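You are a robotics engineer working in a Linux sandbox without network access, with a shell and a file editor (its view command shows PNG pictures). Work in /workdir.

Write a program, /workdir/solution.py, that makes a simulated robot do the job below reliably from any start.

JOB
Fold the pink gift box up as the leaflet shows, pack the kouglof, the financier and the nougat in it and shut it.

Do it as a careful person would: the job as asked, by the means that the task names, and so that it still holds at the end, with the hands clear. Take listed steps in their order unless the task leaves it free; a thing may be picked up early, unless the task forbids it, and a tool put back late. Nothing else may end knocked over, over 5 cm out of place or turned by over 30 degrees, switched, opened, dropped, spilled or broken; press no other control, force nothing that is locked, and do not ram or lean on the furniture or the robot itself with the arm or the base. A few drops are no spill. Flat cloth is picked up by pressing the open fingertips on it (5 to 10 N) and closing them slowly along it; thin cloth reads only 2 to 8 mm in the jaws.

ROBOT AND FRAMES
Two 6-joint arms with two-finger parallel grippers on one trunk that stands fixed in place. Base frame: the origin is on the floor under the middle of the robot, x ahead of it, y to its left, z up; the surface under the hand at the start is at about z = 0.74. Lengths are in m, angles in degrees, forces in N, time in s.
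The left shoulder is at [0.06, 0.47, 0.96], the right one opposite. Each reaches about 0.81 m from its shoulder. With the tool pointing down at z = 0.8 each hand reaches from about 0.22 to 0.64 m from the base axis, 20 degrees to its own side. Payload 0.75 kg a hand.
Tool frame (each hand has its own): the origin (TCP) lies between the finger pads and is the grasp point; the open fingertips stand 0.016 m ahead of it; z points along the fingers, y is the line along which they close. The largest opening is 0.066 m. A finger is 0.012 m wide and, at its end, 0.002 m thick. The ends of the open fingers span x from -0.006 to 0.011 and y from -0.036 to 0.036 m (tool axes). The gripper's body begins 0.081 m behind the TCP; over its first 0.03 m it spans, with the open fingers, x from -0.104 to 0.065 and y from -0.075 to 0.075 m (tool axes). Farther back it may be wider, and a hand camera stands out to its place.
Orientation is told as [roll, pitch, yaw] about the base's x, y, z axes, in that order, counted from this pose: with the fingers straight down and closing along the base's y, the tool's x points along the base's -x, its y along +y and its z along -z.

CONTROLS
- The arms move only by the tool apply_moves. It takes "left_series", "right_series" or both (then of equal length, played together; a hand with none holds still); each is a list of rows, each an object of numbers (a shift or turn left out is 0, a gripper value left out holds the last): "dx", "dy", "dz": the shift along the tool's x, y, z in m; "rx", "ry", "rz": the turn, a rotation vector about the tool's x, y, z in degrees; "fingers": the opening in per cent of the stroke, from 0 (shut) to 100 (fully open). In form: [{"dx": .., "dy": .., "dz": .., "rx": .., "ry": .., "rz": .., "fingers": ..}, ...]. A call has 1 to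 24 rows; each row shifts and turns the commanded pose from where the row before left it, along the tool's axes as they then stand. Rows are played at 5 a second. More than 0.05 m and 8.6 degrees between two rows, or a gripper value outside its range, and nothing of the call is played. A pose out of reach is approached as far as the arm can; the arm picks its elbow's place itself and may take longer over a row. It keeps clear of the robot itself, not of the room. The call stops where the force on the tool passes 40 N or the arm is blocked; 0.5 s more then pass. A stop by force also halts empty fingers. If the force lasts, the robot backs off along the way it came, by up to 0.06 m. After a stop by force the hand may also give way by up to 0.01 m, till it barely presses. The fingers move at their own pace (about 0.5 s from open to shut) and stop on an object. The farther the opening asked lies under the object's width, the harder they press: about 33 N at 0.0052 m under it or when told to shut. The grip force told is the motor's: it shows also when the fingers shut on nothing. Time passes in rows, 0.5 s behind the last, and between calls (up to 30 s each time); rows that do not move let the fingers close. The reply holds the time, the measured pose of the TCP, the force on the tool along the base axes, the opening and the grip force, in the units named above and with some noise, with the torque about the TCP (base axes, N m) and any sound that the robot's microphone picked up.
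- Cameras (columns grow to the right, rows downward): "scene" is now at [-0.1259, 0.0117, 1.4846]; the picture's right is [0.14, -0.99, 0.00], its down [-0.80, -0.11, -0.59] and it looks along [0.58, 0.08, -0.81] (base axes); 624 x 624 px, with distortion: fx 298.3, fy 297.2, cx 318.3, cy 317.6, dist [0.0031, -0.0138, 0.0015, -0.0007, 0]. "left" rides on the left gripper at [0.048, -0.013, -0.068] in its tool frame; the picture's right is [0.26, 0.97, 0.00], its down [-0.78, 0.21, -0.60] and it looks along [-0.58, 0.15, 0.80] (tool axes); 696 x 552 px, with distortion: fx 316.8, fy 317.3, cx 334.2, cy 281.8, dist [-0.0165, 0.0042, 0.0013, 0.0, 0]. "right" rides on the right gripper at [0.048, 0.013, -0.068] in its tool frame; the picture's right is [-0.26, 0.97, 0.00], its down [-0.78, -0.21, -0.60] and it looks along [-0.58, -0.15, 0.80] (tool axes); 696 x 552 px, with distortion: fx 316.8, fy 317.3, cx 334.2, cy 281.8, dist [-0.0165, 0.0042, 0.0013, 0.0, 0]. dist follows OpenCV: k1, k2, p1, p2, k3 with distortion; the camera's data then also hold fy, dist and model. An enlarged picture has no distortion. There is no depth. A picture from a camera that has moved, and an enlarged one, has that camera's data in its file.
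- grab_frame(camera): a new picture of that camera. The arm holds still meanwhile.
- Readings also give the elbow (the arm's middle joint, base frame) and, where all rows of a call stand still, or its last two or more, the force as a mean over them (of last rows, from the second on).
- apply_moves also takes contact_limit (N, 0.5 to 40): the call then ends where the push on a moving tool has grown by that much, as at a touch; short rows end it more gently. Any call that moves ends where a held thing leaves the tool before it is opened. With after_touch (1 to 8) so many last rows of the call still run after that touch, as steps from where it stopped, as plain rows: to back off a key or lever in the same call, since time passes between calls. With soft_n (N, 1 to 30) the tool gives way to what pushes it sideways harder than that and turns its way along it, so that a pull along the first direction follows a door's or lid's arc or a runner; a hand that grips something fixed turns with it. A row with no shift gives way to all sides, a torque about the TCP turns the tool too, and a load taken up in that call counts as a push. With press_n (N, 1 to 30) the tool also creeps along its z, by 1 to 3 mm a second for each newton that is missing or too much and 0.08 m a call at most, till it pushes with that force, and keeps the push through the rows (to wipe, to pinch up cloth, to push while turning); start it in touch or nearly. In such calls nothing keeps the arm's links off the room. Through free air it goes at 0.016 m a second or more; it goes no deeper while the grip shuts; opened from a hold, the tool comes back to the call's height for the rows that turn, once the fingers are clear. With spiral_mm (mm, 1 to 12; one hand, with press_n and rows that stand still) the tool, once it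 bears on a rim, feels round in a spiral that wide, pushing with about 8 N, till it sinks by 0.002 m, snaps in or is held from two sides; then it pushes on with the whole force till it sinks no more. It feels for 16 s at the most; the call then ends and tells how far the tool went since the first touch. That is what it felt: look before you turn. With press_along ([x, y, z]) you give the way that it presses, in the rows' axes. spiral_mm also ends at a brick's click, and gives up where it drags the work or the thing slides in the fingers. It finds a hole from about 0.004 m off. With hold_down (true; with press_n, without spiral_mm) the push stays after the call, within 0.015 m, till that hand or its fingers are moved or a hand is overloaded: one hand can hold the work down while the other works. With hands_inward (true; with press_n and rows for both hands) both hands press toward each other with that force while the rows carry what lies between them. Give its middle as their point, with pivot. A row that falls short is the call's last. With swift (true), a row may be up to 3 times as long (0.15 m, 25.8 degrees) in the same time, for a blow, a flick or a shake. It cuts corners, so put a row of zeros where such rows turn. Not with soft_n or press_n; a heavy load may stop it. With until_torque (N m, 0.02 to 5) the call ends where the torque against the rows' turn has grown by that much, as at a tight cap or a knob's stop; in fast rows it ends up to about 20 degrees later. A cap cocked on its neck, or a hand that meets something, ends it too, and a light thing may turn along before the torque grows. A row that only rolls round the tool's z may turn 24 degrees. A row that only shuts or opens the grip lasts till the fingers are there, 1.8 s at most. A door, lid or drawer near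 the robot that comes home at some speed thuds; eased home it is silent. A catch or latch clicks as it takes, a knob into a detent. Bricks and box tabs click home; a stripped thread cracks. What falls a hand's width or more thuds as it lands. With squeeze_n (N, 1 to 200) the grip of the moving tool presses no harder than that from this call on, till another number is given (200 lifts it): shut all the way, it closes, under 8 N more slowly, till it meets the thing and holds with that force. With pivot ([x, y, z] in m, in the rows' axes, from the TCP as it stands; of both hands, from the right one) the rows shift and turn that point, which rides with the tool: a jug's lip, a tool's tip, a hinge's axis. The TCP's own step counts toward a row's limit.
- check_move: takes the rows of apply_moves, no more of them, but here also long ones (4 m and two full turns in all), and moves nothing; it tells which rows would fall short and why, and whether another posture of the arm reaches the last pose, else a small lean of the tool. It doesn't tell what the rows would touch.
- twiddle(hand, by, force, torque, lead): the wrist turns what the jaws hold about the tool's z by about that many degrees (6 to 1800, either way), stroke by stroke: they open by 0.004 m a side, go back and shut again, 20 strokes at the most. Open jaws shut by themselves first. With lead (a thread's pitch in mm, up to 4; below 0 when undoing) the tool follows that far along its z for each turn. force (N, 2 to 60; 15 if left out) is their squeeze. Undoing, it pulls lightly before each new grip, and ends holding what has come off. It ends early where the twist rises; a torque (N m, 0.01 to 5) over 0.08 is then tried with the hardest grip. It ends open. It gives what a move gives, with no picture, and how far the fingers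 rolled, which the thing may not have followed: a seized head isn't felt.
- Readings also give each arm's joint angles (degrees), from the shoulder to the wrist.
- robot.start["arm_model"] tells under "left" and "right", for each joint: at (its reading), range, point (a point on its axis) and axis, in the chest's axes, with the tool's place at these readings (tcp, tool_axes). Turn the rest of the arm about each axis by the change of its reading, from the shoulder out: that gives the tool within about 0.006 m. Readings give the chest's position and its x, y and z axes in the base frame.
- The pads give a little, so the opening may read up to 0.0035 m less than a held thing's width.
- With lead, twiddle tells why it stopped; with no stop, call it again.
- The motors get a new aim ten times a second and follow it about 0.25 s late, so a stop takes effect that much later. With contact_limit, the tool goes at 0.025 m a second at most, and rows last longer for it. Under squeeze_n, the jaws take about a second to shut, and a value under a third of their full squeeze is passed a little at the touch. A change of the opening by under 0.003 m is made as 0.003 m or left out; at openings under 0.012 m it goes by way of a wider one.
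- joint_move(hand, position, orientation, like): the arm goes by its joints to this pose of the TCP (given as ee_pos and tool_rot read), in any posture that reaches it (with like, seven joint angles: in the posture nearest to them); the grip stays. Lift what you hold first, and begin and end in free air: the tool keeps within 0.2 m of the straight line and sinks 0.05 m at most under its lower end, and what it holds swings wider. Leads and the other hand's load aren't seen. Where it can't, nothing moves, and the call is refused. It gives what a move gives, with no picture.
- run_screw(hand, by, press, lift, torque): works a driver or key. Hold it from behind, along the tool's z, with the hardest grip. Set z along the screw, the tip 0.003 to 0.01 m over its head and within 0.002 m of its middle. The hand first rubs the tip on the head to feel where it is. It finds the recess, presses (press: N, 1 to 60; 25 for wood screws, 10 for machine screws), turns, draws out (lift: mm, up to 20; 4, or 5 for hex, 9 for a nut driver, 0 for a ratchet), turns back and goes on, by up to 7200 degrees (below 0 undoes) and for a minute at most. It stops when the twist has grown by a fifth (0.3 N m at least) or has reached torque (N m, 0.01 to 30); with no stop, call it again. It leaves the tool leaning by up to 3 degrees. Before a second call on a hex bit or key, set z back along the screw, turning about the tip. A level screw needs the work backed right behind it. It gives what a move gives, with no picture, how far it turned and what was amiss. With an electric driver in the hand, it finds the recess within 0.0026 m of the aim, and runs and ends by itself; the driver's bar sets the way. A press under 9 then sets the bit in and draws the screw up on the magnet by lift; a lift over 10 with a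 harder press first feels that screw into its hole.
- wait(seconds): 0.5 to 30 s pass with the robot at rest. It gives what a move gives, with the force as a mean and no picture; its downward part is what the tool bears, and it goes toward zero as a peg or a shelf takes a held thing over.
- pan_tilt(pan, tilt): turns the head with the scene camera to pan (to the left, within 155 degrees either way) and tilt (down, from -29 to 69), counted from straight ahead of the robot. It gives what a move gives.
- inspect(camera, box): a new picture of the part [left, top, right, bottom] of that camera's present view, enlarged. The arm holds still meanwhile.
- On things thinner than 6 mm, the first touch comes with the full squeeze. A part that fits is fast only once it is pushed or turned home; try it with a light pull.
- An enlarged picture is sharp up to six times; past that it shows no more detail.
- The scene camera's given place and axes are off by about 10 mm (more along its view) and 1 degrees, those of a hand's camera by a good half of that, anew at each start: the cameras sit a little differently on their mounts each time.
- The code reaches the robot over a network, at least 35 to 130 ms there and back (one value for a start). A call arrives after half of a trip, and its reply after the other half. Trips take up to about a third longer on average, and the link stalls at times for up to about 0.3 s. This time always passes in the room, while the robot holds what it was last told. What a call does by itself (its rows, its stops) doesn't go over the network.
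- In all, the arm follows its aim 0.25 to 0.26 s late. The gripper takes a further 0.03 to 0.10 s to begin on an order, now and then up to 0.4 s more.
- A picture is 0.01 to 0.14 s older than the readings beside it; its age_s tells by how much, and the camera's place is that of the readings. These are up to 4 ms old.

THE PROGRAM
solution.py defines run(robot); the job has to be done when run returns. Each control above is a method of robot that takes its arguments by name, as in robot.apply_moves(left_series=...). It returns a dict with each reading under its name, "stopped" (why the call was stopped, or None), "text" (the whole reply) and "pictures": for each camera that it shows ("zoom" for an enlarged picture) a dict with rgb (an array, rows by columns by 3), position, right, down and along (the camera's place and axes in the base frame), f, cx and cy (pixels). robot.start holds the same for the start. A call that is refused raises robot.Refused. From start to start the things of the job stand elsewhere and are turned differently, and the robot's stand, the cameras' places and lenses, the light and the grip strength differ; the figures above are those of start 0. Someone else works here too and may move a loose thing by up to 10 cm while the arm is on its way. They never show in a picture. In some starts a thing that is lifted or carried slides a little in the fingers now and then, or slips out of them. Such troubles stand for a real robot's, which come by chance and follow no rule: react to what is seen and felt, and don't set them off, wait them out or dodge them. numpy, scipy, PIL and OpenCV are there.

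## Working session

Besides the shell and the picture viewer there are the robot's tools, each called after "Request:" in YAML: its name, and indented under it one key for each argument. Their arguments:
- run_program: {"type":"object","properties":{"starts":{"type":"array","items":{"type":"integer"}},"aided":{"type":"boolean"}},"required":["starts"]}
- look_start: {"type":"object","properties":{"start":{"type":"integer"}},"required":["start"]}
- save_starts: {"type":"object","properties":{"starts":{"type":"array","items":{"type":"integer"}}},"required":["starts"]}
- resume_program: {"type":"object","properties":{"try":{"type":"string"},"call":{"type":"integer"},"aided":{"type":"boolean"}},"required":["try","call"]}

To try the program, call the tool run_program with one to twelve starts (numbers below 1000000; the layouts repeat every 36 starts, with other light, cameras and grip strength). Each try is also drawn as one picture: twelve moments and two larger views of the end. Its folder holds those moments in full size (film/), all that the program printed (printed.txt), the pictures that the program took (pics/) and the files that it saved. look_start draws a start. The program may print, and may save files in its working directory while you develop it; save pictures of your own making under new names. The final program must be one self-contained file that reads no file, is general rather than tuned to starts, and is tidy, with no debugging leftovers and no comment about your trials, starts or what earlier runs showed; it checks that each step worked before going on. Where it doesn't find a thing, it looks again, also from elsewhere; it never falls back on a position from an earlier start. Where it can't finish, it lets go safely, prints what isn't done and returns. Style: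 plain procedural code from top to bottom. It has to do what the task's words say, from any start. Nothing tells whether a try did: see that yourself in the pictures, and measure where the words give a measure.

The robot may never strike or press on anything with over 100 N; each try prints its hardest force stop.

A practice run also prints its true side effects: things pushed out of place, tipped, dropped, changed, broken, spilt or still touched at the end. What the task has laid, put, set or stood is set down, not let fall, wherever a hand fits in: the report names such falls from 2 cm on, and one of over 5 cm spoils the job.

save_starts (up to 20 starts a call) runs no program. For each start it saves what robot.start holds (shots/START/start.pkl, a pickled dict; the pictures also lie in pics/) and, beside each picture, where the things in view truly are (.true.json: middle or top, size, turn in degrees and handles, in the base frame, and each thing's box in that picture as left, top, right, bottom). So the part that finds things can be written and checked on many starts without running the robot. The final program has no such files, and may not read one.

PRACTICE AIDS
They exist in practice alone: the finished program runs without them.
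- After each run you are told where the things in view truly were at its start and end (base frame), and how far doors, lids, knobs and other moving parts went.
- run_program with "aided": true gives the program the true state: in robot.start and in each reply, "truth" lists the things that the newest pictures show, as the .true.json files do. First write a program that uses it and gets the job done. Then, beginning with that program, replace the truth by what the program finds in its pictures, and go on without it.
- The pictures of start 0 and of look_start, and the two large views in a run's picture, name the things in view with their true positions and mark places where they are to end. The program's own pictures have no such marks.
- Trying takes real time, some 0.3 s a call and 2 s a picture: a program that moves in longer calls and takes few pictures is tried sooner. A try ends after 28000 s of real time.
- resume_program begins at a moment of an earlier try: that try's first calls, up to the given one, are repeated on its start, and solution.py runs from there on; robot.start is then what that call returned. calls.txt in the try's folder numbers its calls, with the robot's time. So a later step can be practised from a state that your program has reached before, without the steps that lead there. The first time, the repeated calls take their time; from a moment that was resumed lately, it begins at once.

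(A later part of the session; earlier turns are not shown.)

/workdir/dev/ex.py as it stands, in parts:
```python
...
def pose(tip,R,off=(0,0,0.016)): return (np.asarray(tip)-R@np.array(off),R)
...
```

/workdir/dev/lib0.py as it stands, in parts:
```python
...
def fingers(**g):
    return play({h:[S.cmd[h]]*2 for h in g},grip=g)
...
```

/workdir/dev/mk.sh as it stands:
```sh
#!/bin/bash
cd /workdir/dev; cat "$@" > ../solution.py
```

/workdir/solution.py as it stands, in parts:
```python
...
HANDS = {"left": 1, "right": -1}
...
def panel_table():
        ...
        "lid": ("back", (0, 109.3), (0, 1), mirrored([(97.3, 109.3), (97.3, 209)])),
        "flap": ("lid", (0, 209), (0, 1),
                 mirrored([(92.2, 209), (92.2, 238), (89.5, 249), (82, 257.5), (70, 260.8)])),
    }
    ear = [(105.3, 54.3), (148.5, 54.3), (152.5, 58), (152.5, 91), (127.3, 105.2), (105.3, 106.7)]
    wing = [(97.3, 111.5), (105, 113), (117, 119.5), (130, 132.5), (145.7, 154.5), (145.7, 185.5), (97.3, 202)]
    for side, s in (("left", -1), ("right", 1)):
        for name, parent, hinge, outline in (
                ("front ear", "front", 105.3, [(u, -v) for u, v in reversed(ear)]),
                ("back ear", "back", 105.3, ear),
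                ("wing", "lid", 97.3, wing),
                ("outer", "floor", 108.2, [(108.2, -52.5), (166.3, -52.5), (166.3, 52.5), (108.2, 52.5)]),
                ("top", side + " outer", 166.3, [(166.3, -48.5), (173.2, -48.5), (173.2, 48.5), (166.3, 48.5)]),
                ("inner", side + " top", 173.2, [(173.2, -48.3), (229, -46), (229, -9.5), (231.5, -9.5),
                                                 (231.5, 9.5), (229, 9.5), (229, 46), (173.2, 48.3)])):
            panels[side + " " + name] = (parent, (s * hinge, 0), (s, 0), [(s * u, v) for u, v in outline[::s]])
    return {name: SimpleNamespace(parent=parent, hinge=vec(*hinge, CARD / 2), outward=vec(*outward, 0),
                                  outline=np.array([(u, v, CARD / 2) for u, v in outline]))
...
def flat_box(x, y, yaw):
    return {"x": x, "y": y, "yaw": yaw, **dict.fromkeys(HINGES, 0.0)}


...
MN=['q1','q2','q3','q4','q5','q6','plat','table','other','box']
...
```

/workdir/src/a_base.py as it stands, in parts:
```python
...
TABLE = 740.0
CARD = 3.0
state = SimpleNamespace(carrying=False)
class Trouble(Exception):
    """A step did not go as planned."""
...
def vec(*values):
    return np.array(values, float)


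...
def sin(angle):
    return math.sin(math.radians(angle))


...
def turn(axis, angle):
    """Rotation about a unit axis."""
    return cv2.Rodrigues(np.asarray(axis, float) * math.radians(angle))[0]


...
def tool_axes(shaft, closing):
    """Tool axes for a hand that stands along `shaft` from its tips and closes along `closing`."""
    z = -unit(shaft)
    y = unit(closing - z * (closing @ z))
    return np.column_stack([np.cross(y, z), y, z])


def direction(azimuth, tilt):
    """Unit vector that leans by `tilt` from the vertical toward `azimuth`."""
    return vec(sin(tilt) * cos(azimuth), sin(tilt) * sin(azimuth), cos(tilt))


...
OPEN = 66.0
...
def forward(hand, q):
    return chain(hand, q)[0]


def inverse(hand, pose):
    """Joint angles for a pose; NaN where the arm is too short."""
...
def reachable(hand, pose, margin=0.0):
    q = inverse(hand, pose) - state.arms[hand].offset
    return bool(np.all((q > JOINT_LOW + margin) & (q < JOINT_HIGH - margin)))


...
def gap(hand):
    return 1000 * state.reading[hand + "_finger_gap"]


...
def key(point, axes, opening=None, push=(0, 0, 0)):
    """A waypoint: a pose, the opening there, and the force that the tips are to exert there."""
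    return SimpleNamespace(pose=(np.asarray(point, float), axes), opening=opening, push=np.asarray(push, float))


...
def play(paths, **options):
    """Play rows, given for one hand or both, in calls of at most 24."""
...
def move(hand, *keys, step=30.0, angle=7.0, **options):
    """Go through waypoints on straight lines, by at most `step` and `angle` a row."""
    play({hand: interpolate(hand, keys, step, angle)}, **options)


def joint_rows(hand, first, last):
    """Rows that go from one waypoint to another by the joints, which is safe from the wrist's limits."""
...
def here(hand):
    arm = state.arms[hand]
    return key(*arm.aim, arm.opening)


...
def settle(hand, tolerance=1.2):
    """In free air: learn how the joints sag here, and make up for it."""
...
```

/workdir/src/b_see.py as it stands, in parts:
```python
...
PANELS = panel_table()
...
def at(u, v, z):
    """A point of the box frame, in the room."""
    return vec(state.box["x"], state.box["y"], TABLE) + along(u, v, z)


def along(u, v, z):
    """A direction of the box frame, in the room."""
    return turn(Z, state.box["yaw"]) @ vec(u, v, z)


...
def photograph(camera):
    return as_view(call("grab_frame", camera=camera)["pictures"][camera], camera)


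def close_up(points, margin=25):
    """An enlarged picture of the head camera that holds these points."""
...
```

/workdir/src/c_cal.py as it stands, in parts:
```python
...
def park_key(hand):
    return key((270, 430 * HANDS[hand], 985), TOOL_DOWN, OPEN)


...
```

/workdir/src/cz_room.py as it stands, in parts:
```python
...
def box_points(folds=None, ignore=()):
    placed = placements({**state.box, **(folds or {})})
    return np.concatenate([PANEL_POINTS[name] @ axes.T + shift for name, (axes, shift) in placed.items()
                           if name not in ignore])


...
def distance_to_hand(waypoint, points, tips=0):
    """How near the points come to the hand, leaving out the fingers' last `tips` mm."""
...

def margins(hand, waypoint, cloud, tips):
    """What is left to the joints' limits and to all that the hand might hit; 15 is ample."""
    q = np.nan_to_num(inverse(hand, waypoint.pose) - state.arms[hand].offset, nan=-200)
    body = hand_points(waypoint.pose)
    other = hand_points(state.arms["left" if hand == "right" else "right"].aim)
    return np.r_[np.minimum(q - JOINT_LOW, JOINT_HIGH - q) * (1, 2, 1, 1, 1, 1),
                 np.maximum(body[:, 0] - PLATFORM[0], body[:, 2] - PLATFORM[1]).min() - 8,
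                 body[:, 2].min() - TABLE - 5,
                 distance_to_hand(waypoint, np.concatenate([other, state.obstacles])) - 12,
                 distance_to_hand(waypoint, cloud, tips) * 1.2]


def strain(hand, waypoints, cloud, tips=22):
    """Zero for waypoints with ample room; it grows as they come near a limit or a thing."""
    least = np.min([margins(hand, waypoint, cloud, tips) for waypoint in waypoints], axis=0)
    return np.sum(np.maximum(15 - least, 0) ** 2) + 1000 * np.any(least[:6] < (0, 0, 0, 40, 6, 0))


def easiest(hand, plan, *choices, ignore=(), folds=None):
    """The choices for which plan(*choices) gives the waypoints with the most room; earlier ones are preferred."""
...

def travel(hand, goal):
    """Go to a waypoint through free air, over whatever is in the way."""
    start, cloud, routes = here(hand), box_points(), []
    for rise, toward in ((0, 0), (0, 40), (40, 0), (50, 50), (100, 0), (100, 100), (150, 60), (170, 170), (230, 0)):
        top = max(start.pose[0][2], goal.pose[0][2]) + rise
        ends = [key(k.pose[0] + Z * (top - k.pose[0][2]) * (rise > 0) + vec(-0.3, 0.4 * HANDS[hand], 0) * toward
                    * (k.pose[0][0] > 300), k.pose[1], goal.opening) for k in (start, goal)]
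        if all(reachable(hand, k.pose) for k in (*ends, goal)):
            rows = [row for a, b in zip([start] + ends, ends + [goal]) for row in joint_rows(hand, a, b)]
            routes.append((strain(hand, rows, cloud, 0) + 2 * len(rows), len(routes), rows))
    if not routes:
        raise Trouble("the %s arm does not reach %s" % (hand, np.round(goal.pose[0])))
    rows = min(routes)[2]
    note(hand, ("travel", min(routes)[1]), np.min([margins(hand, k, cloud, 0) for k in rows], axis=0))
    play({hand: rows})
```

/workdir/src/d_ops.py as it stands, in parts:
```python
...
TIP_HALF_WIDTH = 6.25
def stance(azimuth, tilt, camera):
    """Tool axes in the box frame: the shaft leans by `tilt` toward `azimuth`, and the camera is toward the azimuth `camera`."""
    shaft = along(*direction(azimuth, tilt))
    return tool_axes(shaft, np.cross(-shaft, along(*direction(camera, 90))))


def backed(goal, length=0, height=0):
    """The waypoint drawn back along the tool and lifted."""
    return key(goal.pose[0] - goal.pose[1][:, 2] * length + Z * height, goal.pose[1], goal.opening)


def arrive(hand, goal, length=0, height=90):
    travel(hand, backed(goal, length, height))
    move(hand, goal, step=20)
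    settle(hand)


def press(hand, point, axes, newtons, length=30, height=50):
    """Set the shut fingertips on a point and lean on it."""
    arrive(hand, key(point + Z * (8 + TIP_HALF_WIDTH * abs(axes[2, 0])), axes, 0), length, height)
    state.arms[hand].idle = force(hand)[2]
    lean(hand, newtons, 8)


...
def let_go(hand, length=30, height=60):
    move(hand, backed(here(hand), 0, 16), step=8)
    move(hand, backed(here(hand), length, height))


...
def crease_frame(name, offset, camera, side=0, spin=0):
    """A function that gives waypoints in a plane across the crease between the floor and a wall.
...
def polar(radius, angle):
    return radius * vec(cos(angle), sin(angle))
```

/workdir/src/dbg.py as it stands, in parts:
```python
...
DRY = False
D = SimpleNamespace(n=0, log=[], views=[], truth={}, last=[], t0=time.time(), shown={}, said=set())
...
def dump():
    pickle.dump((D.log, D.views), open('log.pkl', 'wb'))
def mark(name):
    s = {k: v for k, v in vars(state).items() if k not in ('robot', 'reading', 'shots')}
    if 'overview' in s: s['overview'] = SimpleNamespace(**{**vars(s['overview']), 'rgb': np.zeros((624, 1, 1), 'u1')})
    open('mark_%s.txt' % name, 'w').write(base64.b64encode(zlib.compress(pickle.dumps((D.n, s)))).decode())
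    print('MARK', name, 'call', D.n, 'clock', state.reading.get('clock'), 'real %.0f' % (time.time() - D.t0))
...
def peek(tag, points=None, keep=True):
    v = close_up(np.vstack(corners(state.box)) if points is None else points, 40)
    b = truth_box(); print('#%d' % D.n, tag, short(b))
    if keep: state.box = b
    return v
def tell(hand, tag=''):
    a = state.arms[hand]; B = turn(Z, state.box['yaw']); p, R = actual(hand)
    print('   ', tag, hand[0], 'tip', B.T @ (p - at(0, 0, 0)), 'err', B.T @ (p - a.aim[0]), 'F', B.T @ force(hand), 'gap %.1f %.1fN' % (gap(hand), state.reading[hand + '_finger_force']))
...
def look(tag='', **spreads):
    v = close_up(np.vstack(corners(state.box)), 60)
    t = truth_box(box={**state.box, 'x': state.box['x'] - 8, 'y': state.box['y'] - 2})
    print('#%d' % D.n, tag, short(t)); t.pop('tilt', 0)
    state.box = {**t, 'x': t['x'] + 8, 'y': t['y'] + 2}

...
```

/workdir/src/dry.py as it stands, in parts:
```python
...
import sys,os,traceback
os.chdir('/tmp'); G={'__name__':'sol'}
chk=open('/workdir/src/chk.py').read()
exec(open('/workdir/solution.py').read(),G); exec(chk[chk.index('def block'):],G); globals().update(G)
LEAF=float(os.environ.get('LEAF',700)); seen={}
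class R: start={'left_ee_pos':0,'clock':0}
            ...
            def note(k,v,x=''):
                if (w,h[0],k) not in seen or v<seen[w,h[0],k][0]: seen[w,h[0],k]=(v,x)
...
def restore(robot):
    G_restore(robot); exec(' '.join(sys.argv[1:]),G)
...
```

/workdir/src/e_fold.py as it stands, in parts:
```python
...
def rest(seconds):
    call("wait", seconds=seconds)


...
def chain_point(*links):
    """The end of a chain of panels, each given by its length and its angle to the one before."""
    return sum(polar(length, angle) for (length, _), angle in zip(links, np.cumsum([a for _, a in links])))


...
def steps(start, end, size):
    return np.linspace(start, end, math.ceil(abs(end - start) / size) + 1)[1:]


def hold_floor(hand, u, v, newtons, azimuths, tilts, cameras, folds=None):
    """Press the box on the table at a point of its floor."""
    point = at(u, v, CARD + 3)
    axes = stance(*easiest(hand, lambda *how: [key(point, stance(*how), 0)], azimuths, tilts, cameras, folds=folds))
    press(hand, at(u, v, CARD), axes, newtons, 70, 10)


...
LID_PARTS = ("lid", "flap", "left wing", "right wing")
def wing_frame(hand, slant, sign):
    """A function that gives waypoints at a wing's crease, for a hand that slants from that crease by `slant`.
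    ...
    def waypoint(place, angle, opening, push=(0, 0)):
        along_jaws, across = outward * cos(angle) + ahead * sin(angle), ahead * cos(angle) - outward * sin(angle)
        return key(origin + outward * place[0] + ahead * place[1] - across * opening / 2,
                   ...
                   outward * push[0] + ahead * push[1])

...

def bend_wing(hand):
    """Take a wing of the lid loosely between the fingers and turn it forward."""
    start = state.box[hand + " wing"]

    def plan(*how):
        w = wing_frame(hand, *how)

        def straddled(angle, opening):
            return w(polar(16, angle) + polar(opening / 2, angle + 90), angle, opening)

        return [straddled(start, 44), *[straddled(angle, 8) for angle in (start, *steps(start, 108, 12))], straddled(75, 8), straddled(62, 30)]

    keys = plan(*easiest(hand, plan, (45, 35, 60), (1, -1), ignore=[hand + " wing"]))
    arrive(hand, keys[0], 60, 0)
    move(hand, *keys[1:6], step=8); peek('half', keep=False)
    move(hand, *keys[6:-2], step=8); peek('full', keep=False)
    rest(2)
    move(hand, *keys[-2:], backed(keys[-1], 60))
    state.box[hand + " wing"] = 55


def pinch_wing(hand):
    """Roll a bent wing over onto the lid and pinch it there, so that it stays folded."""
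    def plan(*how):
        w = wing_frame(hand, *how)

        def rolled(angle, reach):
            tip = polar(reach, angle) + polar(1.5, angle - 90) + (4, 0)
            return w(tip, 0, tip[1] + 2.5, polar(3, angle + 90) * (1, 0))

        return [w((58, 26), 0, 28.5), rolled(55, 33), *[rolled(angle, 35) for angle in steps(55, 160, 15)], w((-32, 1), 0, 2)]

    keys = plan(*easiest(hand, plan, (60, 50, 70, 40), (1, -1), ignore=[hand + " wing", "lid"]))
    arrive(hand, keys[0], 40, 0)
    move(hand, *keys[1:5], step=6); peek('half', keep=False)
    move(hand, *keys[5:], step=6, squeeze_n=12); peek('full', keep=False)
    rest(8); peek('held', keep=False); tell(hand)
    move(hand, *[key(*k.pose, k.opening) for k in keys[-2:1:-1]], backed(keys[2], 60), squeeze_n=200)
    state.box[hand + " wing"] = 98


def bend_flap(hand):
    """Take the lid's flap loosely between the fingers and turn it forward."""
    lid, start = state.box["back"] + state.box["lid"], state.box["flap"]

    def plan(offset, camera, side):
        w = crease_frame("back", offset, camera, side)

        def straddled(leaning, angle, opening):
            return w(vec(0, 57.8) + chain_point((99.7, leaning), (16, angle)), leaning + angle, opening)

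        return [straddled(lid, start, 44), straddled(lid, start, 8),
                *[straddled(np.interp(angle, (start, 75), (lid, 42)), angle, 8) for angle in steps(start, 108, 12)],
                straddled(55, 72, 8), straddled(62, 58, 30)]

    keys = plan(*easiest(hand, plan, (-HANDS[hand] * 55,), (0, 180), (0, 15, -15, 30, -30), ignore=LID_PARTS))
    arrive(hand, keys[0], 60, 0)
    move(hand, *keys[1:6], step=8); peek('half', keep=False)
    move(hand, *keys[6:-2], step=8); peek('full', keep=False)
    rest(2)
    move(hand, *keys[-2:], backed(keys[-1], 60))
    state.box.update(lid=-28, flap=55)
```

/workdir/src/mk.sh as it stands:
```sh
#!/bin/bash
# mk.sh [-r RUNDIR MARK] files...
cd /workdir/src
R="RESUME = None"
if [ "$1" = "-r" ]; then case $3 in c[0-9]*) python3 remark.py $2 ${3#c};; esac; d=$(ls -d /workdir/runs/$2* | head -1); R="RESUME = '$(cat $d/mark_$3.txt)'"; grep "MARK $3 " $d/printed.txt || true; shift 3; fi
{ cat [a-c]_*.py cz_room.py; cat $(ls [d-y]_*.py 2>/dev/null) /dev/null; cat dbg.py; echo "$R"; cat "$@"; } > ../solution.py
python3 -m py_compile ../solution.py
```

```bash
cd /workdir/src; python3 - <<'EOF'
s=open('e_fold.py').read()
a=s.index('def bend_wing'); b=s.index('def bend_flap')
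s=s[:a]+'''def bend_wing(hand):
    """Take a wing of the lid loosely between the fingers and turn it forward, as far as the arm reaches."""
    start = state.box[hand + " wing"]

    def plan(top, *how):
        w = wing_frame(hand, *how)

        def straddled(angle, opening):
            return w(polar(16, angle) + polar(opening / 2, angle + 90), angle, opening)

        return [straddled(start, 44), *[straddled(angle, 8) for angle in (start, *steps(start, top, 12))],
                straddled(0.7 * top, 8), straddled(0.57 * top, 30)]

    how = easiest(hand, plan, WT, (45, 35, 60), (1, -1), ignore=[hand + " wing"])
    keys = plan(*how)
    arrive(hand, keys[0], 60, 0)
    move(hand, *keys[1:-2], step=8); peek('full', keep=False)
    rest(2)
    move(hand, *keys[-2:], backed(keys[-1], 60))
    state.box[hand + " wing"] = 0.6 * (how[0] - 17)
WT=(108, 92, 78)


def pinch_wing(hand):
    """Roll a bent wing over onto the lid and pinch it there, so that it stays folded."""
    start = state.box[hand + " wing"]

    def plan(*how):
        w = wing_frame(hand, *how)

        def rolled(angle, reach):
            tip = polar(reach, angle) + polar(1.5, angle - 90) + (4, 0)
            return w(tip, 0, tip[1] + 2.5, polar(3, angle + 90) * (1, 0))

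        return [w((58, 10), 0, 14), w((38, 12), 0, 14.5), rolled(start, 33),
                *[rolled(angle, 35) for angle in steps(start, 160, 15)], w((-32, 1), 0, 2)]

    keys = plan(*easiest(hand, plan, (60, 50, 70, 40), (1, -1), ignore=[hand + " wing", "lid"]))
    arrive(hand, keys[0], 40, 0)
    move(hand, *keys[1:6], step=6); peek('half', keep=False)
    move(hand, *keys[6:], step=6, squeeze_n=12); peek('full', keep=False)
    rest(8)
    move(hand, *[key(*k.pose, k.opening) for k in keys[-2:-8:-1]], backed(keys[-7], 70), squeeze_n=200)
    state.box[hand + " wing"] = 98


'''+s[b:]
open('e_fold.py','w').write(s)
EOF
cat > f_pack.py <<'EOF'


# ---------------------------------------------------------------- carrying, packing and shutting

def carry(*goal):
    """Pinch the front wall and slide the box to a new place (x, y, yaw)."""
    change = vec(*goal) - [state.box[k] for k in ("x", "y", "yaw")]
    centre = at(0, 0, 0)

    def plan(u, tilt, camera):
        grip, axes = along(u, -51.5, 32), stance(180, tilt, camera)
        return [key(centre + share * change * (1, 1, 0) + turn(Z, share * change[2]) @ grip,
                    turn(Z, share * change[2]) @ axes, 0) for share in np.linspace(0, 1, 5)]

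    keys = plan(*easiest("left", plan, (-40, 40), (0, 15), (180, 0), ignore=PANELS.keys() - {"floor"}))
    arrive("left", key(*keys[0].pose, 34), 0, 55)
    move("left", *[keys[0]] * 6, squeeze_n=12)
    if not DRY and gap("left") < 0.8:
        raise Trouble("the front wall is not between the fingers")
    move("left", *keys[1:], keys[-1], step=12, angle=4)
    for name, step in zip(("x", "y", "yaw"), change):
        state.box[name] += step
    move("left", *[key(*keys[-1].pose, 24)] * 2, key(keys[-1].pose[0] + Z * 70, keys[-1].pose[1], 24), squeeze_n=200)


DISH_TOP = TABLE + 4
CAKES = {"financier": vec(56, 28, 18), "kouglof": vec(46, 46, 23), "nougat": vec(32, 32, 21)}


def cake_key(foot, azimuth, tilt, flip, opening):
    """The waypoint at which the fingers are around a cake that stands on `foot`."""
    shaft = direction(azimuth, tilt)
    return key(foot + Z * (4 + TIP_HALF_WIDTH * sin(tilt)) - 7 * shaft * (1, 1, 0),
               tool_axes(shaft, flip * direction(azimuth + 90, 90)), opening)


def plan_cake(name, foot, yaw, place):
    """The tilt and side of the hand, and its azimuths at the cake and in the box, that leave it most room."""
    width, cloud = CAKES[name][1], box_points()

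    def best(point, azimuths, tilt, flip, opening):
        return min((strain("right", [k, backed(k, 0, 40), backed(k, 0, 80)], cloud, 8), azimuth) for azimuth in azimuths
                   for k in [cake_key(point, azimuth, tilt, flip, opening)])

    grips = yaw + np.arange(0, 360, {"financier": 180, "kouglof": 30, "nougat": 90}[name])
    options = [(a + b + tilt / 2, tilt, flip, taken, given) for tilt in range(0, 45, 7) for flip in (1, -1)
               for a, taken in [best(foot, grips, tilt, flip, min(OPEN, width + 22))]
               for b, given in [best(place, state.box["yaw"] + np.arange(-105, 46, 15), tilt, flip, width + 7)]]
    _, tilt, flip, taken, given = min(options)
    note("right", (tilt, flip, taken), margins("right", cake_key(foot, taken, tilt, flip, width + 22), cloud, 8))
    note("right", (tilt, flip, given - state.box["yaw"]), margins("right", cake_key(place, given, tilt, flip, width + 7), cloud, 8))
    return min(options)[1:]


def pack(name, foot, yaw, u):
    hand, width, place = "right", CAKES[name][1], at(u, 2, CARD + 1)
    tilt, flip, taken, given = plan_cake(name, foot, yaw, place)
    around = cake_key(foot, taken, tilt, flip, min(OPEN, width + 22))
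    travel(hand, backed(around, 0, 50)); settle(hand)
    DRY or photograph(hand)
    move(hand, around, step=12); settle(hand)
    move(hand, *[key(*around.pose, 0)] * 8, squeeze_n=3.5); tell(hand, name); DRY or photograph(hand)
    state.carrying = True
    move(hand, backed(here(hand), 0, 30), step=10)
    goal = cake_key(place, given, tilt, flip, 0)
    move(hand, backed(here(hand), 0, 50), backed(goal, 0, 80), step=20, angle=6); settle(hand); tell(hand, 'over')
    move(hand, backed(goal, 0, 10), step=12); settle(hand)
    move(hand, goal, step=4); tell(hand, 'down'); DRY or peek('down', keep=False)
    state.carrying = False
    free = key(*goal.pose, width + 7)
    move(hand, free, free, free, backed(free, 0, 80), step=15, squeeze_n=200)


def hold_wall():
    """Press the box on the table at the top of its right wall, clear of the lid's way."""
    point = at(103.5, -5, 60.5)
    closing = [{"lid": lid} for lid in (0, 35)]
    axes = stance(*easiest("right", lambda *how: [key(point, stance(*how), 0)], (0, -15, 15), (45, 52), (90, -90),
                           folds={"lid": 20}, ignore=["right top", "right outer", "right inner"]))
    press("right", point, axes, 24, 40, 10)


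def shut_lid():
    """Bring the lid down by its flap, which the front fingertip steers in behind the front wall."""
    lid, flap = state.box["back"] + state.box["lid"] - 90, state.box["flap"]

    def plan(offset, side, camera):
        w = crease_frame("back", offset, 180, side, camera)

        def on_flap(lid, flap, elevation, newtons=0, clear=0):
            place = vec(0, 57.8) + chain_point((99.7, 90 + lid), (30, flap)) + polar(1.5 + clear, lid + flap)
            return w(place, elevation, 60, -1, polar(newtons, 265 + lid))

        def on_lid(lid, reach, newtons):
            return w(vec(0, 57.8) + polar(reach, 90 + lid) + polar(1.5, lid), 92, 60, 1, (0, -newtons))

        return [on_flap(lid, flap, 80, 0, 14), on_flap(lid, flap, 80), on_flap(0, flap + 12, 80, 2), on_flap(15, 88, 82, 5),
                on_flap(30, 104, 85, 7), on_flap(45, 113, 88, 8), on_flap(57, 118, 90, 9), on_flap(63, 116, 90, 9),
                on_flap(68, 112, 92, 9), on_lid(72, 48, 6), on_lid(80, 54, 8), on_lid(88, 56, 8)]

    how = easiest("left", plan, (50, 40, 30), (8, 0, 16), (180, 0), ignore=[*LID_PARTS, "front"])
    keys = plan(*how)
    arrive("left", keys[0], 50, 0)
    for i, k in enumerate(keys[1:]):
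        move("left", k, step=6); DRY or peek(i + 1, keep=False); tell("left")
    move("left", backed(here("left"), 0, 40), step=10)
    state.box.update(lid=88, flap=92)
EOF
cat > t17.py <<'EOF'
def cake_truth(name):
    if DRY: return {'kouglof':vec(586,-151,744),'financier':vec(510,-178,744),'nougat':vec(435,-205,744)}[name],110
    close_up(np.array([(586,-151,750),(435,-205,750)]),120); t=D.truth[name]
    return vec(t['centre'][0]*1000+8,t['centre'][1]*1000+2,DISH_TOP),t['yaw']
def run(robot):
    global WT
    try:
        restore(robot)
        bend_flap('left'); look(); mark('flap')
        let_go('right',60,20); travel('right',park_key('right'))
        carry(345,110,-70); look(); mark('s5')
        hold_floor('left',-40,-5,22,(180,-155,-135),(8,14,20),(90,0,-90)); look(); mark('hl')
        hand='right'; WT=(78,)
        bend_wing(hand); look(); mark('bw'); pinch_wing(hand); look(); mark('rwing')
        let_go('left',60,20); travel('left',park_key('left')); look(); mark('open')
        for name,u in(('financier',-48),('kouglof',10),('nougat',60)):
            pack(name,*cake_truth(name),u); look()
        mark('packed')
        hold_wall(); look(); mark('hw'); shut_lid(); look(); mark('shut')
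    except Trouble as e: print('TROUBLE',e)
    finally: dump()
EOF
./mk.sh -r 065 lwing t17.py; time python3 dry.py
```

```text
MARK lwing call 563 clock 885.4 real 234
   plan l -55 0 0 | q6 4
   plan l -40 0 180 | 
   plan l -135 14 90 | box 8
   plan r 78 60 1 | q1 -30 q2 -200 q3 -208 q4 -35 q5 -204 q6 -28
TROUBLE the right arm does not reach [491. -13. 877.]

run:1409 bend_flap:1205 l: joint 0 [ 45.  20. 109. -58.  26. 172.] [480. 161. 878.];
run:1409 bend_flap:1207 l: joint -0 [ 46.  17. 111. -58.  27. 172.] [468. 163. 889.];
real	0m3.050s
user	0m3.068s
sys	0m0.068s
```

```bash
cd /workdir/src; cat > smap.py <<'EOF'
# strain map of an op over box poses. usage: smap.py "op call" xs ys yaws "folds dict"
import sys,os
os.chdir('/tmp'); G={'__name__':'sol'}
exec(open('/workdir/solution.py').read(),G); globals().update(G)
class Done(Exception): pass
def fe(hand,plan,*choices,ignore=(),folds=None):
    cloud=box_points(folds,ignore); o=list(itertools.product(*choices))
    s=[strain(hand,plan(*x),cloud)+8*i/len(o) for i,x in enumerate(o)]; i=int(np.argmin(s))
    m=np.min([margins(hand,k,cloud,22) for k in plan(*o[i])],axis=0); j=int(np.argmin(m))
    raise Done('%s%.0f%s'%(MN[j],m[j],str(o[i]).replace(' ','') if os.environ.get('V') else ''))
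G['easiest']=fe; G['DRY']=True
state.arms={h:SimpleNamespace(offset=np.zeros(6),aim=park_key(h).pose) for h in HANDS}; state.obstacles=np.array([[2000,0,0.]])
TRAY=dict(front=89,back=89,lid=-25,flap=14,**{s+p:a for s in HANDS for p,a in((' outer',90),(' top',88),(' inner',92),(' front ear',89),(' back ear',89))})
xs,ys,ws=[eval(a) for a in sys.argv[2:5]]; F=eval(sys.argv[5]) if len(sys.argv)>5 else TRAY
for op in sys.argv[1].split(';'):
  print(op)
  for x in xs:
    for y in ys:
        r=[]
        for w in ws:
            state.box={**flat_box(x,y,w),**F}
            try: exec(op,G)
            except Done as e: r.append(str(e))
        print('  ',x,y,*['%-9s'%s for s in r])
EOF
V=1 python3 smap.py "bend_wing('right');bend_flap('left')" 300,340 100,140 -110,-100,-90,-80,-70; V=1 python3 smap.py "bend_wing('right')" 300,340 100,140 -110,-100,-90,-80,-70 "{**TRAY,'lid':-5}"
```

```text
bend_wing('right')
   300 100 q513(108,45,1) q520(108,45,1) box24(108,45,1) q223(108,45,1) q217(108,60,1)
   300 140 box23(92,35,1) q522(92,45,1) box30(92,45,1) q223(92,45,1) q20(92,60,1)
   340 100 q216(108,45,1) q525(92,45,1) box30(92,45,1) q516(108,60,1) q2-6(78,60,-1)
   340 140 q518(92,45,1) q224(92,45,1) q218(92,45,1) q217(92,60,1) q3-208(108,45,1)
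bend_flap('left')
   300 100 q522(-55,180,0) q530(-55,180,0) q537(-55,180,0) q542(-55,180,0) q546(-55,180,0)
   300 140 q614(-55,0,0) q527(-55,180,0) q533(-55,180,0) q540(-55,180,0) q547(-55,180,0)
   340 100 q519(-55,180,0) q526(-55,180,0) q532(-55,180,0) q537(-55,180,0) q542(-55,180,0)
   340 140 q518(-55,180,-15) q524(-55,180,0) q532(-55,180,0) q539(-55,180,0) q544(-55,180,0)
bend_wing('right')
   300 100 q515(92,35,1) q518(92,35,1) q522(92,35,1) box23(92,35,1) box23(92,35,1)
   300 140 q518(92,35,1) q522(92,35,1) box23(92,35,1) box23(92,35,1) q517(108,45,1)
   340 100 q518(92,35,1) q522(92,35,1) box23(92,35,1) box23(92,35,1) q515(108,45,1)
   340 140 q521(92,35,1) box23(92,35,1) box23(92,35,1) q516(108,45,1) q215(108,45,1)
```

```bash
cd /workdir/src; sed -i 's/(-HANDS\[hand\] \* 55,), (0, 180), (0, 15, -15, 30, -30)/(10, -20, -50), (180, 0), (0, 15, -15)/' e_fold.py
cat > t17.py <<'EOF'
def cake_truth(name):
    if DRY: return {'kouglof':vec(586,-151,744),'financier':vec(510,-178,744),'nougat':vec(435,-205,744)}[name],110
    close_up(np.array([(586,-151,750),(435,-205,750)]),120); t=D.truth[name]
    return vec(t['centre'][0]*1000+8,t['centre'][1]*1000+2,DISH_TOP),t['yaw']
def run(robot):
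    global WT
    try:
        restore(robot)
        let_go('right',60,20); travel('right',park_key('right'))
        hold_floor('left',-40,-5,22,(180,-155,-135),(8,14,20),(90,0,-90)); look(); mark('hl')
        hand='right'; WT=(85,)
        bend_wing(hand); look(); mark('bw'); pinch_wing(hand); look(); mark('rwing')
        travel('right',park_key('right')); let_go('left',60,20)
        carry(335,105,-80); travel('left',park_key('left')); look(); mark('open')
        for name,u in(('financier',-48),('kouglof',10),('nougat',60)):
            pack(name,*cake_truth(name),u); look()
        mark('packed')
        hold_wall(); look(); mark('hw'); bend_flap('left'); look(); mark('flap'); shut_lid(); look(); mark('shut')
    except Trouble as e: print('TROUBLE',e)
    finally: dump()
EOF
./mk.sh -r 065 lwing t17.py; time BOX=1 python3 dry.py
```

```text
MARK lwing call 563 clock 885.4 real 234
   plan l -135 14 90 | box 8
   plan r 85 45 1 | 
   plan r 70 1 | 
   plan l -40 0 180 | 
   plan r 35 -1 290 | 
   plan r 35 -1 -15.0 | box -5
   plan r 21 1 170 | 
   plan r 21 1 -90.0 | q2 5 box 7
   plan r 7 1 110 | 
   plan r 7 1 -90.0 | box -2
   plan r 0 45 -90 | 
   plan l 10 180 15 | 
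   plan l 40 16 180 | 

run:1409 let_go:816 r: fing-front 5; cam-lid 6;
run:1410 hold_floor:943 press:785 l: cam-left wing -0; fing-front 8; cam-lid 8;
run:1410 hold_floor:943 press:787 l: fing-front 4; cam-lid 5; cam-left wing 5;
run:1412 bend_wing:1158 r: tips-right wing -1;
run:1412 bend_wing:1160 r: tips-right wing 6;
run:1412 pinch_wing:1181 r: tips-right wing -1; tips-lid 5;
run:1412 pinch_wing:1182 r: tips-lid -1; tips-right wing -1; fing-right wing -1; cam-right wing 2; fing-lid 7; tips-flap 7;
run:1412 pinch_wing:1184 r: fing-right wing 1; tips-lid 1; tips-right wing -1; cam-right wing 2;
run:1413 let_go:816 l: fing-front 6; cam-lid 6; cam-left wing 4;
run:1413 let_go:817 l: cam-left wing 1;
run:1414 carry:1225 l: tips-front -1;
run:1414 carry:1228 l: tips-front -1;
run:1416 pack:1274 r: fing-right wing -1; tips-right wing -1; rail-flap 3; rail-right wing 6; cam-right wing 1;
run:1416 pack:1275 r: rail-lid 6; cam-front 4;
run:1416 pack:1276 r: rail-lid 2; cam-front 3;
run:1416 pack:1279 r: fing-front -1; rail-lid 2; cam-front 3; tips-front 5;
run:1416 pack:1274 r: tips-lid -1; cam-flap -1;
run:1416 pack:1275 r: joint 3 [  70.   65.   40.  -20.   66. -114.] [341.  96. 760.];
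run:1416 pack:1276 r: joint 2 [  70.   66.   39.  -20.   65. -113.] [341.  96. 750.]; fing-front 4;
run:1416 pack:1279 r: joint 2 [  70.   66.   39.  -20.   65. -113.] [341.  96. 750.];
run:1416 pack:1275 r: cam-right wing 6; fing-right wing 8; cam-lid 1;
run:1416 pack:1276 r: cam-lid 0; cam-right wing 6; body-right wing 6;
run:1416 pack:1279 r: fing-right top -1; fing-right inner -1; cam-lid -0; cam-right wing 6; body-right wing 6; fing-right front ear 3; fing-right outer 4; tips-right front ear 3; tips-right back ear 7; tips-right outer 6; tips-right inner -1;
run:1418 hold_wall:1288 press:785 r: tips-right outer 7; tips-right inner 6;
run:1418 hold_wall:1288 press:787 r: tips-right outer -0; tips-right inner 0;
run:1418 bend_flap:1203 arrive:779 l: cam-flap 6;
run:1418 bend_flap:1204 l: cam-flap -1; fing-flap -1; tips-flap -1; tips-lid 7;
run:1418 bend_flap:1205 l: fing-flap -1; tips-lid -1; tips-flap -1; cam-flap -1;
run:1418 bend_flap:1207 l: tips-lid -1; tips-flap -1;
run:1418 shut_lid:1313 l: tips-flap -1; fing-flap -1; rail-flap -1;
real	0m15.490s
user	0m15.596s
sys	0m0.064s
```

```bash
cd /workdir/src; python3 - <<'EOF'
s=open('f_pack.py').read()
a=s.index('def plan_cake'); b=s.index('def hold_wall')
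s=s[:a]+'''def plan_cake(name, foot, yaw):
    """The waypoints at the cake and at its place in the box that leave the hand most room."""
    width, place, cloud = CAKES[name][1], at(*PLACES[name], CARD + 1), box_points()

    def best(point, azimuths, *how):
        keys = [cake_key(point, azimuth, *how) for azimuth in azimuths]
        strains = [strain("right", [k, backed(k, 0, 35), backed(k, 0, 70)], cloud, 12) for k in keys]
        return min(strains), keys[int(np.argmin(strains))]

    grips = yaw + np.arange(0, 360, {"financier": 180, "kouglof": 30, "nougat": 90}[name])
    options = [(a + b + tilt / 2, taken, given) for tilt in range(6, 35, 4) for flip in (1, -1)
               for a, taken in [best(foot, grips, tilt, flip, min(OPEN, width + 22))]
               for b, given in [best(place, state.box["yaw"] + vec(-90, -80, -100, -70), tilt, flip, width + 7)]]
    _, taken, given = min(options, key=lambda option: option[0])
    note("right", (np.degrees(np.arccos(-taken.pose[1][2,2])),), margins("right", taken, cloud, 12))
    note("right", ("given",), margins("right", given, cloud, 12))
    return taken, given
PLACES = {"financier": (-53, 11), "kouglof": (-2, 13), "nougat": (51, 15)}


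def by_joints(hand, *keys):
    keys = [here(hand), *keys]
    play({hand: [row for a, b in zip(keys, keys[1:]) for row in joint_rows(hand, a, b)] + keys[-1:]})


def pack(name, foot, yaw):
    hand = "right"
    taken, given = plan_cake(name, foot, yaw)
    above, over = backed(taken, 0, 72), backed(given, 0, 72)
    way = [key(at(u, -45, over.pose[0][2] - TABLE), over.pose[1]) for u in (150, PLACES[name][0])]
    way = way[int((foot - at(0, -60, 0)) @ along(0, 1, 0) < 0):] + [key(*over.pose)]
    travel(hand, backed(taken, 0, 45)); settle(hand)
    DRY or photograph(hand)
    move(hand, taken, step=12); settle(hand)
    move(hand, *[key(*taken.pose, 0)] * 8, squeeze_n=3.5); tell(hand, name); DRY or photograph(hand)
    state.carrying = True
    move(hand, key(*above.pose, 0), step=12)
    by_joints(hand, *[key(*k.pose, 0) for k in way]); settle(hand); tell(hand, 'over')
    move(hand, key(*backed(given, 0, 8).pose), step=12); settle(hand)
    move(hand, key(*given.pose), step=4); tell(hand, 'down'); DRY or photograph(hand)
    state.carrying = False
    move(hand, given, given, given, over, step=15, squeeze_n=200)
    by_joints(hand, *[key(*k.pose, given.opening) for k in way[-2::-1]])


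'''+s[b:]
open('f_pack.py','w').write(s)
s=open('t17.py').read()
s=s.replace("""for name,u in(('financier',-48),('kouglof',10),('nougat',60)):
            pack(name,*cake_truth(name),u); look()""","""for name in PLACES:
            pack(name,*cake_truth(name)); look()
        travel('right',park_key('right')); carry(345,110,-85)""").replace("carry(335,105,-80)","carry(345,70,-55)").replace("hold_floor('left',-40,-5,22,(180,-155,-135),(8,14,20),(90,0,-90))","hold_floor('left',-20,-8,22,(-135,180,-90),(8,14,0),(180,90,0,-90))")
open('t17.py','w').write(s)
EOF
./mk.sh -r 065 lwing t17.py; time BOX=1 python3 dry.py | grep -v "_wing\|_flap"
```

```text
MARK lwing call 563 clock 885.4 real 234
   plan l -135 8 0 | 
   plan r 85 45 1 | 
   plan r 70 1 | 
   plan l -40 0 180 | 
   plan r 22.0 | 
   plan r given | box 7
   plan r 22.0 | 
   plan r given | 
   plan r 22.0 | 
   plan r given | box 8
   plan l -40 0 180 | 
   plan r 0 45 -90 | 
   plan l 10 180 15 | 
   plan l 40 16 180 | 

run:1417 let_go:816 r: fing-front 5; cam-lid 6;
run:1422 carry:1225 l: tips-front -1;
run:1422 carry:1228 l: tips-front -1;
run:1424 pack:1282 by_joints:1267 r: joint 0 [  50.   27.  100.   -4.   32. -172.] [394. -79. 822.];
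run:1424 pack:1283 r: cam-left wing 4;
run:1424 pack:1284 r: cam-left wing 5; fing-front 7;
run:1424 pack:1286 r: fing-front 4; cam-left wing 4;
run:1424 pack:1287 by_joints:1267 r: joint 0 [  50.   27.  100.   -4.   32. -172.] [394. -79. 822.];
run:1424 pack:1283 r: cam-lid 8;
run:1424 pack:1284 r: cam-lid 4;
run:1424 pack:1286 r: cam-lid 4;
run:1425 carry:1225 l: tips-front -1;
run:1425 carry:1228 l: tips-front -1; rail-left wing -1; fing-left wing -1; tips-left front ear 2; tips-left outer -1; tips-left inner -1; body-left wing 6; tips-left back ear 4; rail-lid 5;
run:1427 hold_wall:1296 press:785 r: tips-right outer 7; tips-right inner 6;
run:1427 hold_wall:1296 press:787 r: tips-right outer -0; tips-right inner 0;
run:1427 shut_lid:1321 l: tips-flap -1; fing-flap -1; rail-flap -1;
real	0m16.965s
user	0m17.021s
sys	0m0.064s
```

```bash
cd /workdir/src; python3 - <<'EOF'
s=open('cz_room.py').read()
a=s.index('def travel')
s=s[:a]+'''def travel(hand, goal):
    """Go to a waypoint through free air, over or around whatever is in the way."""
    start, cloud, routes = here(hand), box_points(), []
    for rise, toward, bow in ((0, 0, 0), (0, 40, 0), (0, 0, 60), (0, 0, 120), (40, 0, 0), (40, 0, 100), (50, 50, 0),
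                              (100, 0, 0), (100, 100, 0), (150, 60, 0), (170, 170, 0), (230, 0, 0)):
        top = max(start.pose[0][2], goal.pose[0][2]) + rise
        way = [key(k.pose[0] + Z * (top - k.pose[0][2]) * (rise > 0) + vec(-0.3, 0.4 * HANDS[hand], 0) * toward
                   * (k.pose[0][0] > 300), k.pose[1], goal.opening) for k in (start, goal)]
        if bow:
            point, axes = forward(hand, np.nan_to_num(inverse(hand, way[0].pose) + inverse(hand, way[1].pose)) / 2)
            way.insert(1, key((point[0] - bow, point[1], top), axes, goal.opening))
        if all(reachable(hand, k.pose) for k in (*way, goal)):
            rows = [row for a, b in zip([start] + way, way + [goal]) for row in joint_rows(hand, a, b)] or [goal]
            routes.append((strain(hand, rows, cloud, 0) + 2 * len(rows), len(routes), rows))
    if not routes:
        raise Trouble("the %s arm does not reach %s" % (hand, np.round(goal.pose[0])))
    rows = min(routes)[2]
    note(hand, ("travel", min(routes)[1]), np.min([margins(hand, k, cloud, 0) for k in rows], axis=0))
    play({hand: rows})
'''
s=s.replace('''                 distance_to_hand(waypoint, cloud, tips) * 1.2]''','''                 min(distance_to_hand(waypoint, cloud, tips) * 1.2, distance_to_cake(waypoint, cloud))]''')
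s=s.replace('''def margins(''','''def distance_to_cake(waypoint, points):
    """How near the points come to a cake in the fingers."""
    if not state.carrying:
        return np.inf
    apart = points - waypoint.pose[0]
    return np.maximum(np.hypot(*apart.T[:2]) - 34, np.abs(apart[:, 2] - 7) - 12).min()


def margins(''')
open('cz_room.py','w').write(s)
s=open('f_pack.py').read()
a=s.index('def by_joints'); b=s.index('def hold_wall')
s=s[:a]+'''def pack(name, foot, yaw):
    hand = "right"
    taken, given = plan_cake(name, foot, yaw)
    travel(hand, backed(taken, 0, 45)); settle(hand)
    DRY or photograph(hand)
    move(hand, taken, step=12); settle(hand)
    move(hand, *[key(*taken.pose, 0)] * 8, squeeze_n=3.5); tell(hand, name); DRY or photograph(hand)
    state.carrying = True
    move(hand, backed(here(hand), 0, 45), step=12)
    travel(hand, backed(key(*given.pose, 0), 0, 76)); settle(hand); tell(hand, 'over')
    move(hand, backed(key(*given.pose, 0), 0, 8), step=12); settle(hand)
    move(hand, key(*given.pose), step=4); tell(hand, 'down'); DRY or photograph(hand)
    state.carrying = False
    move(hand, given, given, given, backed(given, 0, 76), step=15, squeeze_n=200)


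'''+s[b:]
open('f_pack.py','w').write(s)
EOF
./mk.sh -r 065 lwing t17.py; time BOX=1 python3 dry.py | grep -v "_wing\|_flap\|carry"
```

```text
MARK lwing call 563 clock 885.4 real 234
   plan l -135 8 0 | 
   plan r 85 45 1 | 
   plan r 70 1 | 
   plan l -40 0 180 | 
   plan r 22.0 | 
   plan r given | box 7
   plan r 22.0 | 
   plan r given | 
   plan r 22.0 | 
   plan r given | box 8
   plan l -40 0 180 | 
   plan r 0 45 -90 | 
   plan l 10 180 15 | 
   plan l 40 16 180 | 

run:1420 let_go:828 r: fing-front 5; cam-lid 6;
run:1427 pack:1287 r: cam-left wing 4;
run:1427 pack:1288 r: cam-left wing 5; fing-front 7;
run:1427 pack:1290 r: fing-front 4; cam-left wing 4;
run:1427 pack:1287 r: cam-lid 8;
run:1427 pack:1288 r: cam-lid 4;
run:1427 pack:1290 r: cam-lid 4;
run:1430 hold_wall:1299 press:797 r: tips-right outer 7; tips-right inner 6;
run:1430 hold_wall:1299 press:799 r: tips-right outer -0; tips-right inner 0;
run:1430 shut_lid:1324 l: tips-flap -1; fing-flap -1; rail-flap -1;
real	0m18.588s
user	0m18.694s
sys	0m0.064s
```

Request:
resume_program:
  try: "065_start8"
  call: 563
  aided: true

```text
start 8: the program ran to its end; ended at 1154 s after 166 calls; force stops 0; side effects: wj kouglof broken; wj parcel right side is still touched; wj parcel right roll is still touched; picture: runs/066_start8/film.png
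truly, at the start (base frame, m): pink gift box middle [0.377, 0.146, 0.741], turned -91.0 degrees; kouglof middle [0.586, -0.151, 0.755], turned 110.0 degrees; pink gift box inside top [0.381, 0.146, 0.743], turned -91.0 degrees; financier middle [0.51, -0.178, 0.753], turned 110.0 degrees; nougat middle [0.435, -0.205, 0.754], turned 110.0 degrees; pink gift box front wall middle [0.297, 0.148, 0.741], turned to 0.0 degrees (shut 90.0, open 0.0); pink gift box right front ear middle [0.295, 0.021, 0.741], turned to -0.0 degrees (shut 90.0, open 0.0); pink gift box back wall middle [0.458, 0.145, 0.741], turned to -0.0 degrees (shut 90.0, open 0.0); pink gift box left front ear middle [0.3, 0.275, 0.741], turned to -0.0 degrees (shut 90.0, open 0.0); pink gift box right outer wall middle [0.374, 0.009, 0.741], turned to -0.0 degrees (shut 90.0, open 0.0); pink gift box right inner wall middle [0.373, -0.055, 0.741], turned to 0.0 degrees (shut 90.0, open 0.0); pink gift box left outer wall middle [0.38, 0.284, 0.741], turned to -0.0 degrees (shut 90.0, open 0.0); pink gift box right wall top middle [0.374, -0.023, 0.741], turned to -0.0 degrees (shut 90.0, open 0.0); pink gift box right back ear middle [0.454, 0.018, 0.741], turned to 0.0 degrees (shut 90.0, open 0.0); pink gift box left wall top middle [0.38, 0.316, 0.741], turned to -0.0 degrees (shut 90.0, open 0.0); pink gift box left back ear middle [0.458, 0.272, 0.741], turned to 0.0 degrees (shut 90.0, open 0.0)
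truly, at the end (base frame, m): pink gift box middle [0.34, 0.109, 0.741], turned -86.0 degrees; pink gift box right wall top middle [0.347, 0.004, 0.8], turned to 86.3 degrees (shut 90.0, open 0.0); pink gift box right outer wall middle [0.347, 0.001, 0.771], turned to 89.6 degrees (shut 90.0, open 0.0); pink gift box right inner wall middle [0.347, 0.008, 0.772], turned to 92.9 degrees (shut 90.0, open 0.0); pink gift box right lid wing middle [0.347, 0.017, 0.777], turned to 102.4 degrees (shut 90.0, open 0.0); pink gift box right front ear middle [0.318, 0.002, 0.769], turned to 89.5 degrees (shut 90.0, open 0.0); pink gift box lid middle [0.34, 0.109, 0.797], turned to 91.2 degrees (shut 90.0, open 0.0); pink gift box front wall middle [0.288, 0.105, 0.77], turned to 89.1 degrees (shut 90.0, open 0.0); pink gift box tuck flap middle [0.291, 0.106, 0.769], turned to 88.3 degrees (shut 90.0, open 0.0); pink gift box back wall middle [0.391, 0.112, 0.771], turned to 91.3 degrees (shut 90.0, open 0.0); pink gift box left lid wing middle [0.335, 0.201, 0.777], turned to 102.5 degrees (shut 90.0, open 0.0); pink gift box left wall top middle [0.333, 0.214, 0.8], turned to 90.5 degrees (shut 90.0, open 0.0); pink gift box left front ear middle [0.303, 0.212, 0.769], turned to 89.4 degrees (shut 90.0, open 0.0); pink gift box left inner wall middle [0.333, 0.21, 0.771], turned to 88.8 degrees (shut 90.0, open 0.0); pink gift box left outer wall middle [0.333, 0.217, 0.771], turned to 89.5 degrees (shut 90.0, open 0.0); gold cake dish middle [0.51, -0.178, 0.744], turned 110.0 degrees
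truly, parts that move: pink gift box front wall turns from 90 (shut) to 0 (open) degrees: 0 at the start, 0 to 90.5 on the way, 89.1 at the end; pink gift box right front ear turns from 90 (shut) to 0 (open) degrees: -0 at the start, -0 to 89.8 on the way, 89.5 at the end; pink gift box back wall turns from 90 (shut) to 0 (open) degrees: -0 at the start, -0 to 91.3 on the way, 91.3 at the end; pink gift box left front ear turns from 90 (shut) to 0 (open) degrees: -0 at the start, -0 to 89.4 on the way, 89.4 at the end; pink gift box right outer wall turns from 90 (shut) to 0 (open) degrees: -0 at the start, -0 to 90.3 on the way, 89.6 at the end; pink gift box right inner wall turns from 90 (shut) to 0 (open) degrees: 0 at the start, 0 to 92.9 on the way, 92.9 at the end; pink gift box left outer wall turns from 90 (shut) to 0 (open) degrees: -0 at the start, -0 to 89.5 on the way, 89.5 at the end; pink gift box right wall top turns from 90 (shut) to 0 (open) degrees: -0 at the start, -0 to 86.6 on the way, 86.3 at the end
6.7 4.4N
    over r tip [-53.2  12.7  83.4] err [ 0.3 -0.9 -3. ] F [-3.2  6.5 -1.5] gap 26.7 4.3N
    down r tip [-53.1  11.7   8.7] err [ 0.4 -1.8 -1.7] F [ 1.1 -2.3  0.1] gap 26.7 4.5N
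#623  (339 67 -55.0) 
    kouglof r tip [322.5  79.4   9.9] err [ 0.4  0.3 -0.4] F [-0.4  0.3  2.5] gap 44.1 3.1N
    over r tip [-3.  16.9 85.1] err [-1.   1.3 -1.2] F [-0.4  0.6 -1.3] gap 44.0 3.8N
    down r tip [-2.2 18.1 14.6] err [-0.2  2.4  4.2] F [ 1.8 -3.3  0.9] gap 44.0 4.1N
#648  (339 67 -55.0) 
   plan r given | box 8
    nougat r tip [280.4 -78.4   9.2] err [ 0.  -0.4 -1.2] F [-1.   2.3  1.5] gap 30.7 4.2N
    over r tip [50.7 18.2 86.9] err [-0.8  0.7  0.5] F [ 1.6 -4.5  0.1] gap 30.7 3.8N
    down r tip [51.4 15.7  8.1] err [-0.1 -1.9 -2.3] F [ 2.6 -4.9  2.1] gap 30.7 4.8N
#670  (339 67 -55.0) 
MARK packed call 680 clock 1095.0 real 528
#687  (337 108 -85.0) 
MARK hw call 687 clock 1104.6 real 543
#695 half (339 109 -86.0) lid -31, flap 38
#698 full (339 109 -86.0) lid -34, flap 85
#701  (339 109 -86.0) lid -26, flap 48
MARK flap call 701 clock 1124.8 real 608
#707 1 (339 109 -86.0) lid -24
     l tip [ 39.  116.3 168.9] err [-1.   0.9 -4.8] F [3.9 5.7 1.3] gap 59.6 0.1N
#709 2 (339 109 -86.0) back 91, lid 5, flap 50
     l tip [ 38.1  56.8 166.3] err [-1.9  0.7 -5.5] F [3.7 4.2 0.7] gap 59.6 0.1N
#711 3 (339 109 -86.0) lid 22, flap 71
     l tip [ 38.6  23.2 147.1] err [-1.4 -2.8 -0.7] F [1.6 0.9 6. ] gap 60.3 1.5N
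#713 4 (339 109 -86.0) lid 40, flap 88
     l tip [ 38.9   4.  124.7] err [-1.1 -5.1 -0.3] F [ 0.7 -2.6  6.2] gap 60.8 2.7N
#715 5 (339 109 -86.0) back 88, lid 57, flap 95
     l tip [ 38.9  -5.7 102.6] err [-1.1 -4.1 -0.6] F [ 0.6 -5.6  6.3] gap 61.2 3.3N
#717 6 (340 109 -86.0) lid 64, flap 100
     l tip [41.3 -8.4 88.2] err [ 1.3 -2.2  2.7] F [-1.7 -8.  12. ] gap 61.5 4.8N
#719 7 (340 109 -86.0) lid 67, flap 108
     l tip [42.2 -8.3 78.5] err [2.2 1.  2.1] F [ 0.4 -5.4  6.5] gap 60.8 2.3N
#721 8 (340 109 -86.0) lid 70, flap 112
     l tip [41.8 -7.6 74.2] err [1.8 4.9 4.8] F [ 2.3 -3.7  5.5] gap 60.9 3.0N
#723 9 (340 109 -86.0) back 91, lid 66, flap 104
     l tip [ 38.  -16.2  77. ] err [-2.   7.5  0.8] F [4.5 5.3 3.2] gap 60.3 1.6N
#725 10 (340 109 -86.0) lid 84, flap 95
     l tip [ 33.8 -27.4  66.3] err [-6.2  4.1 -4.5] F [-0.7  2.3  4.3] gap 60.2 1.1N
#727 11 (340 109 -86.0) lid 90, flap 90
     l tip [ 33.5 -28.8  60. ] err [-6.5  5.6 -3.5] F [-0.7  2.7  6.6] gap 60.1 1.4N
#729  (340 109 -86.0) 
MARK shut call 729 clock 1154.1 real 709
```

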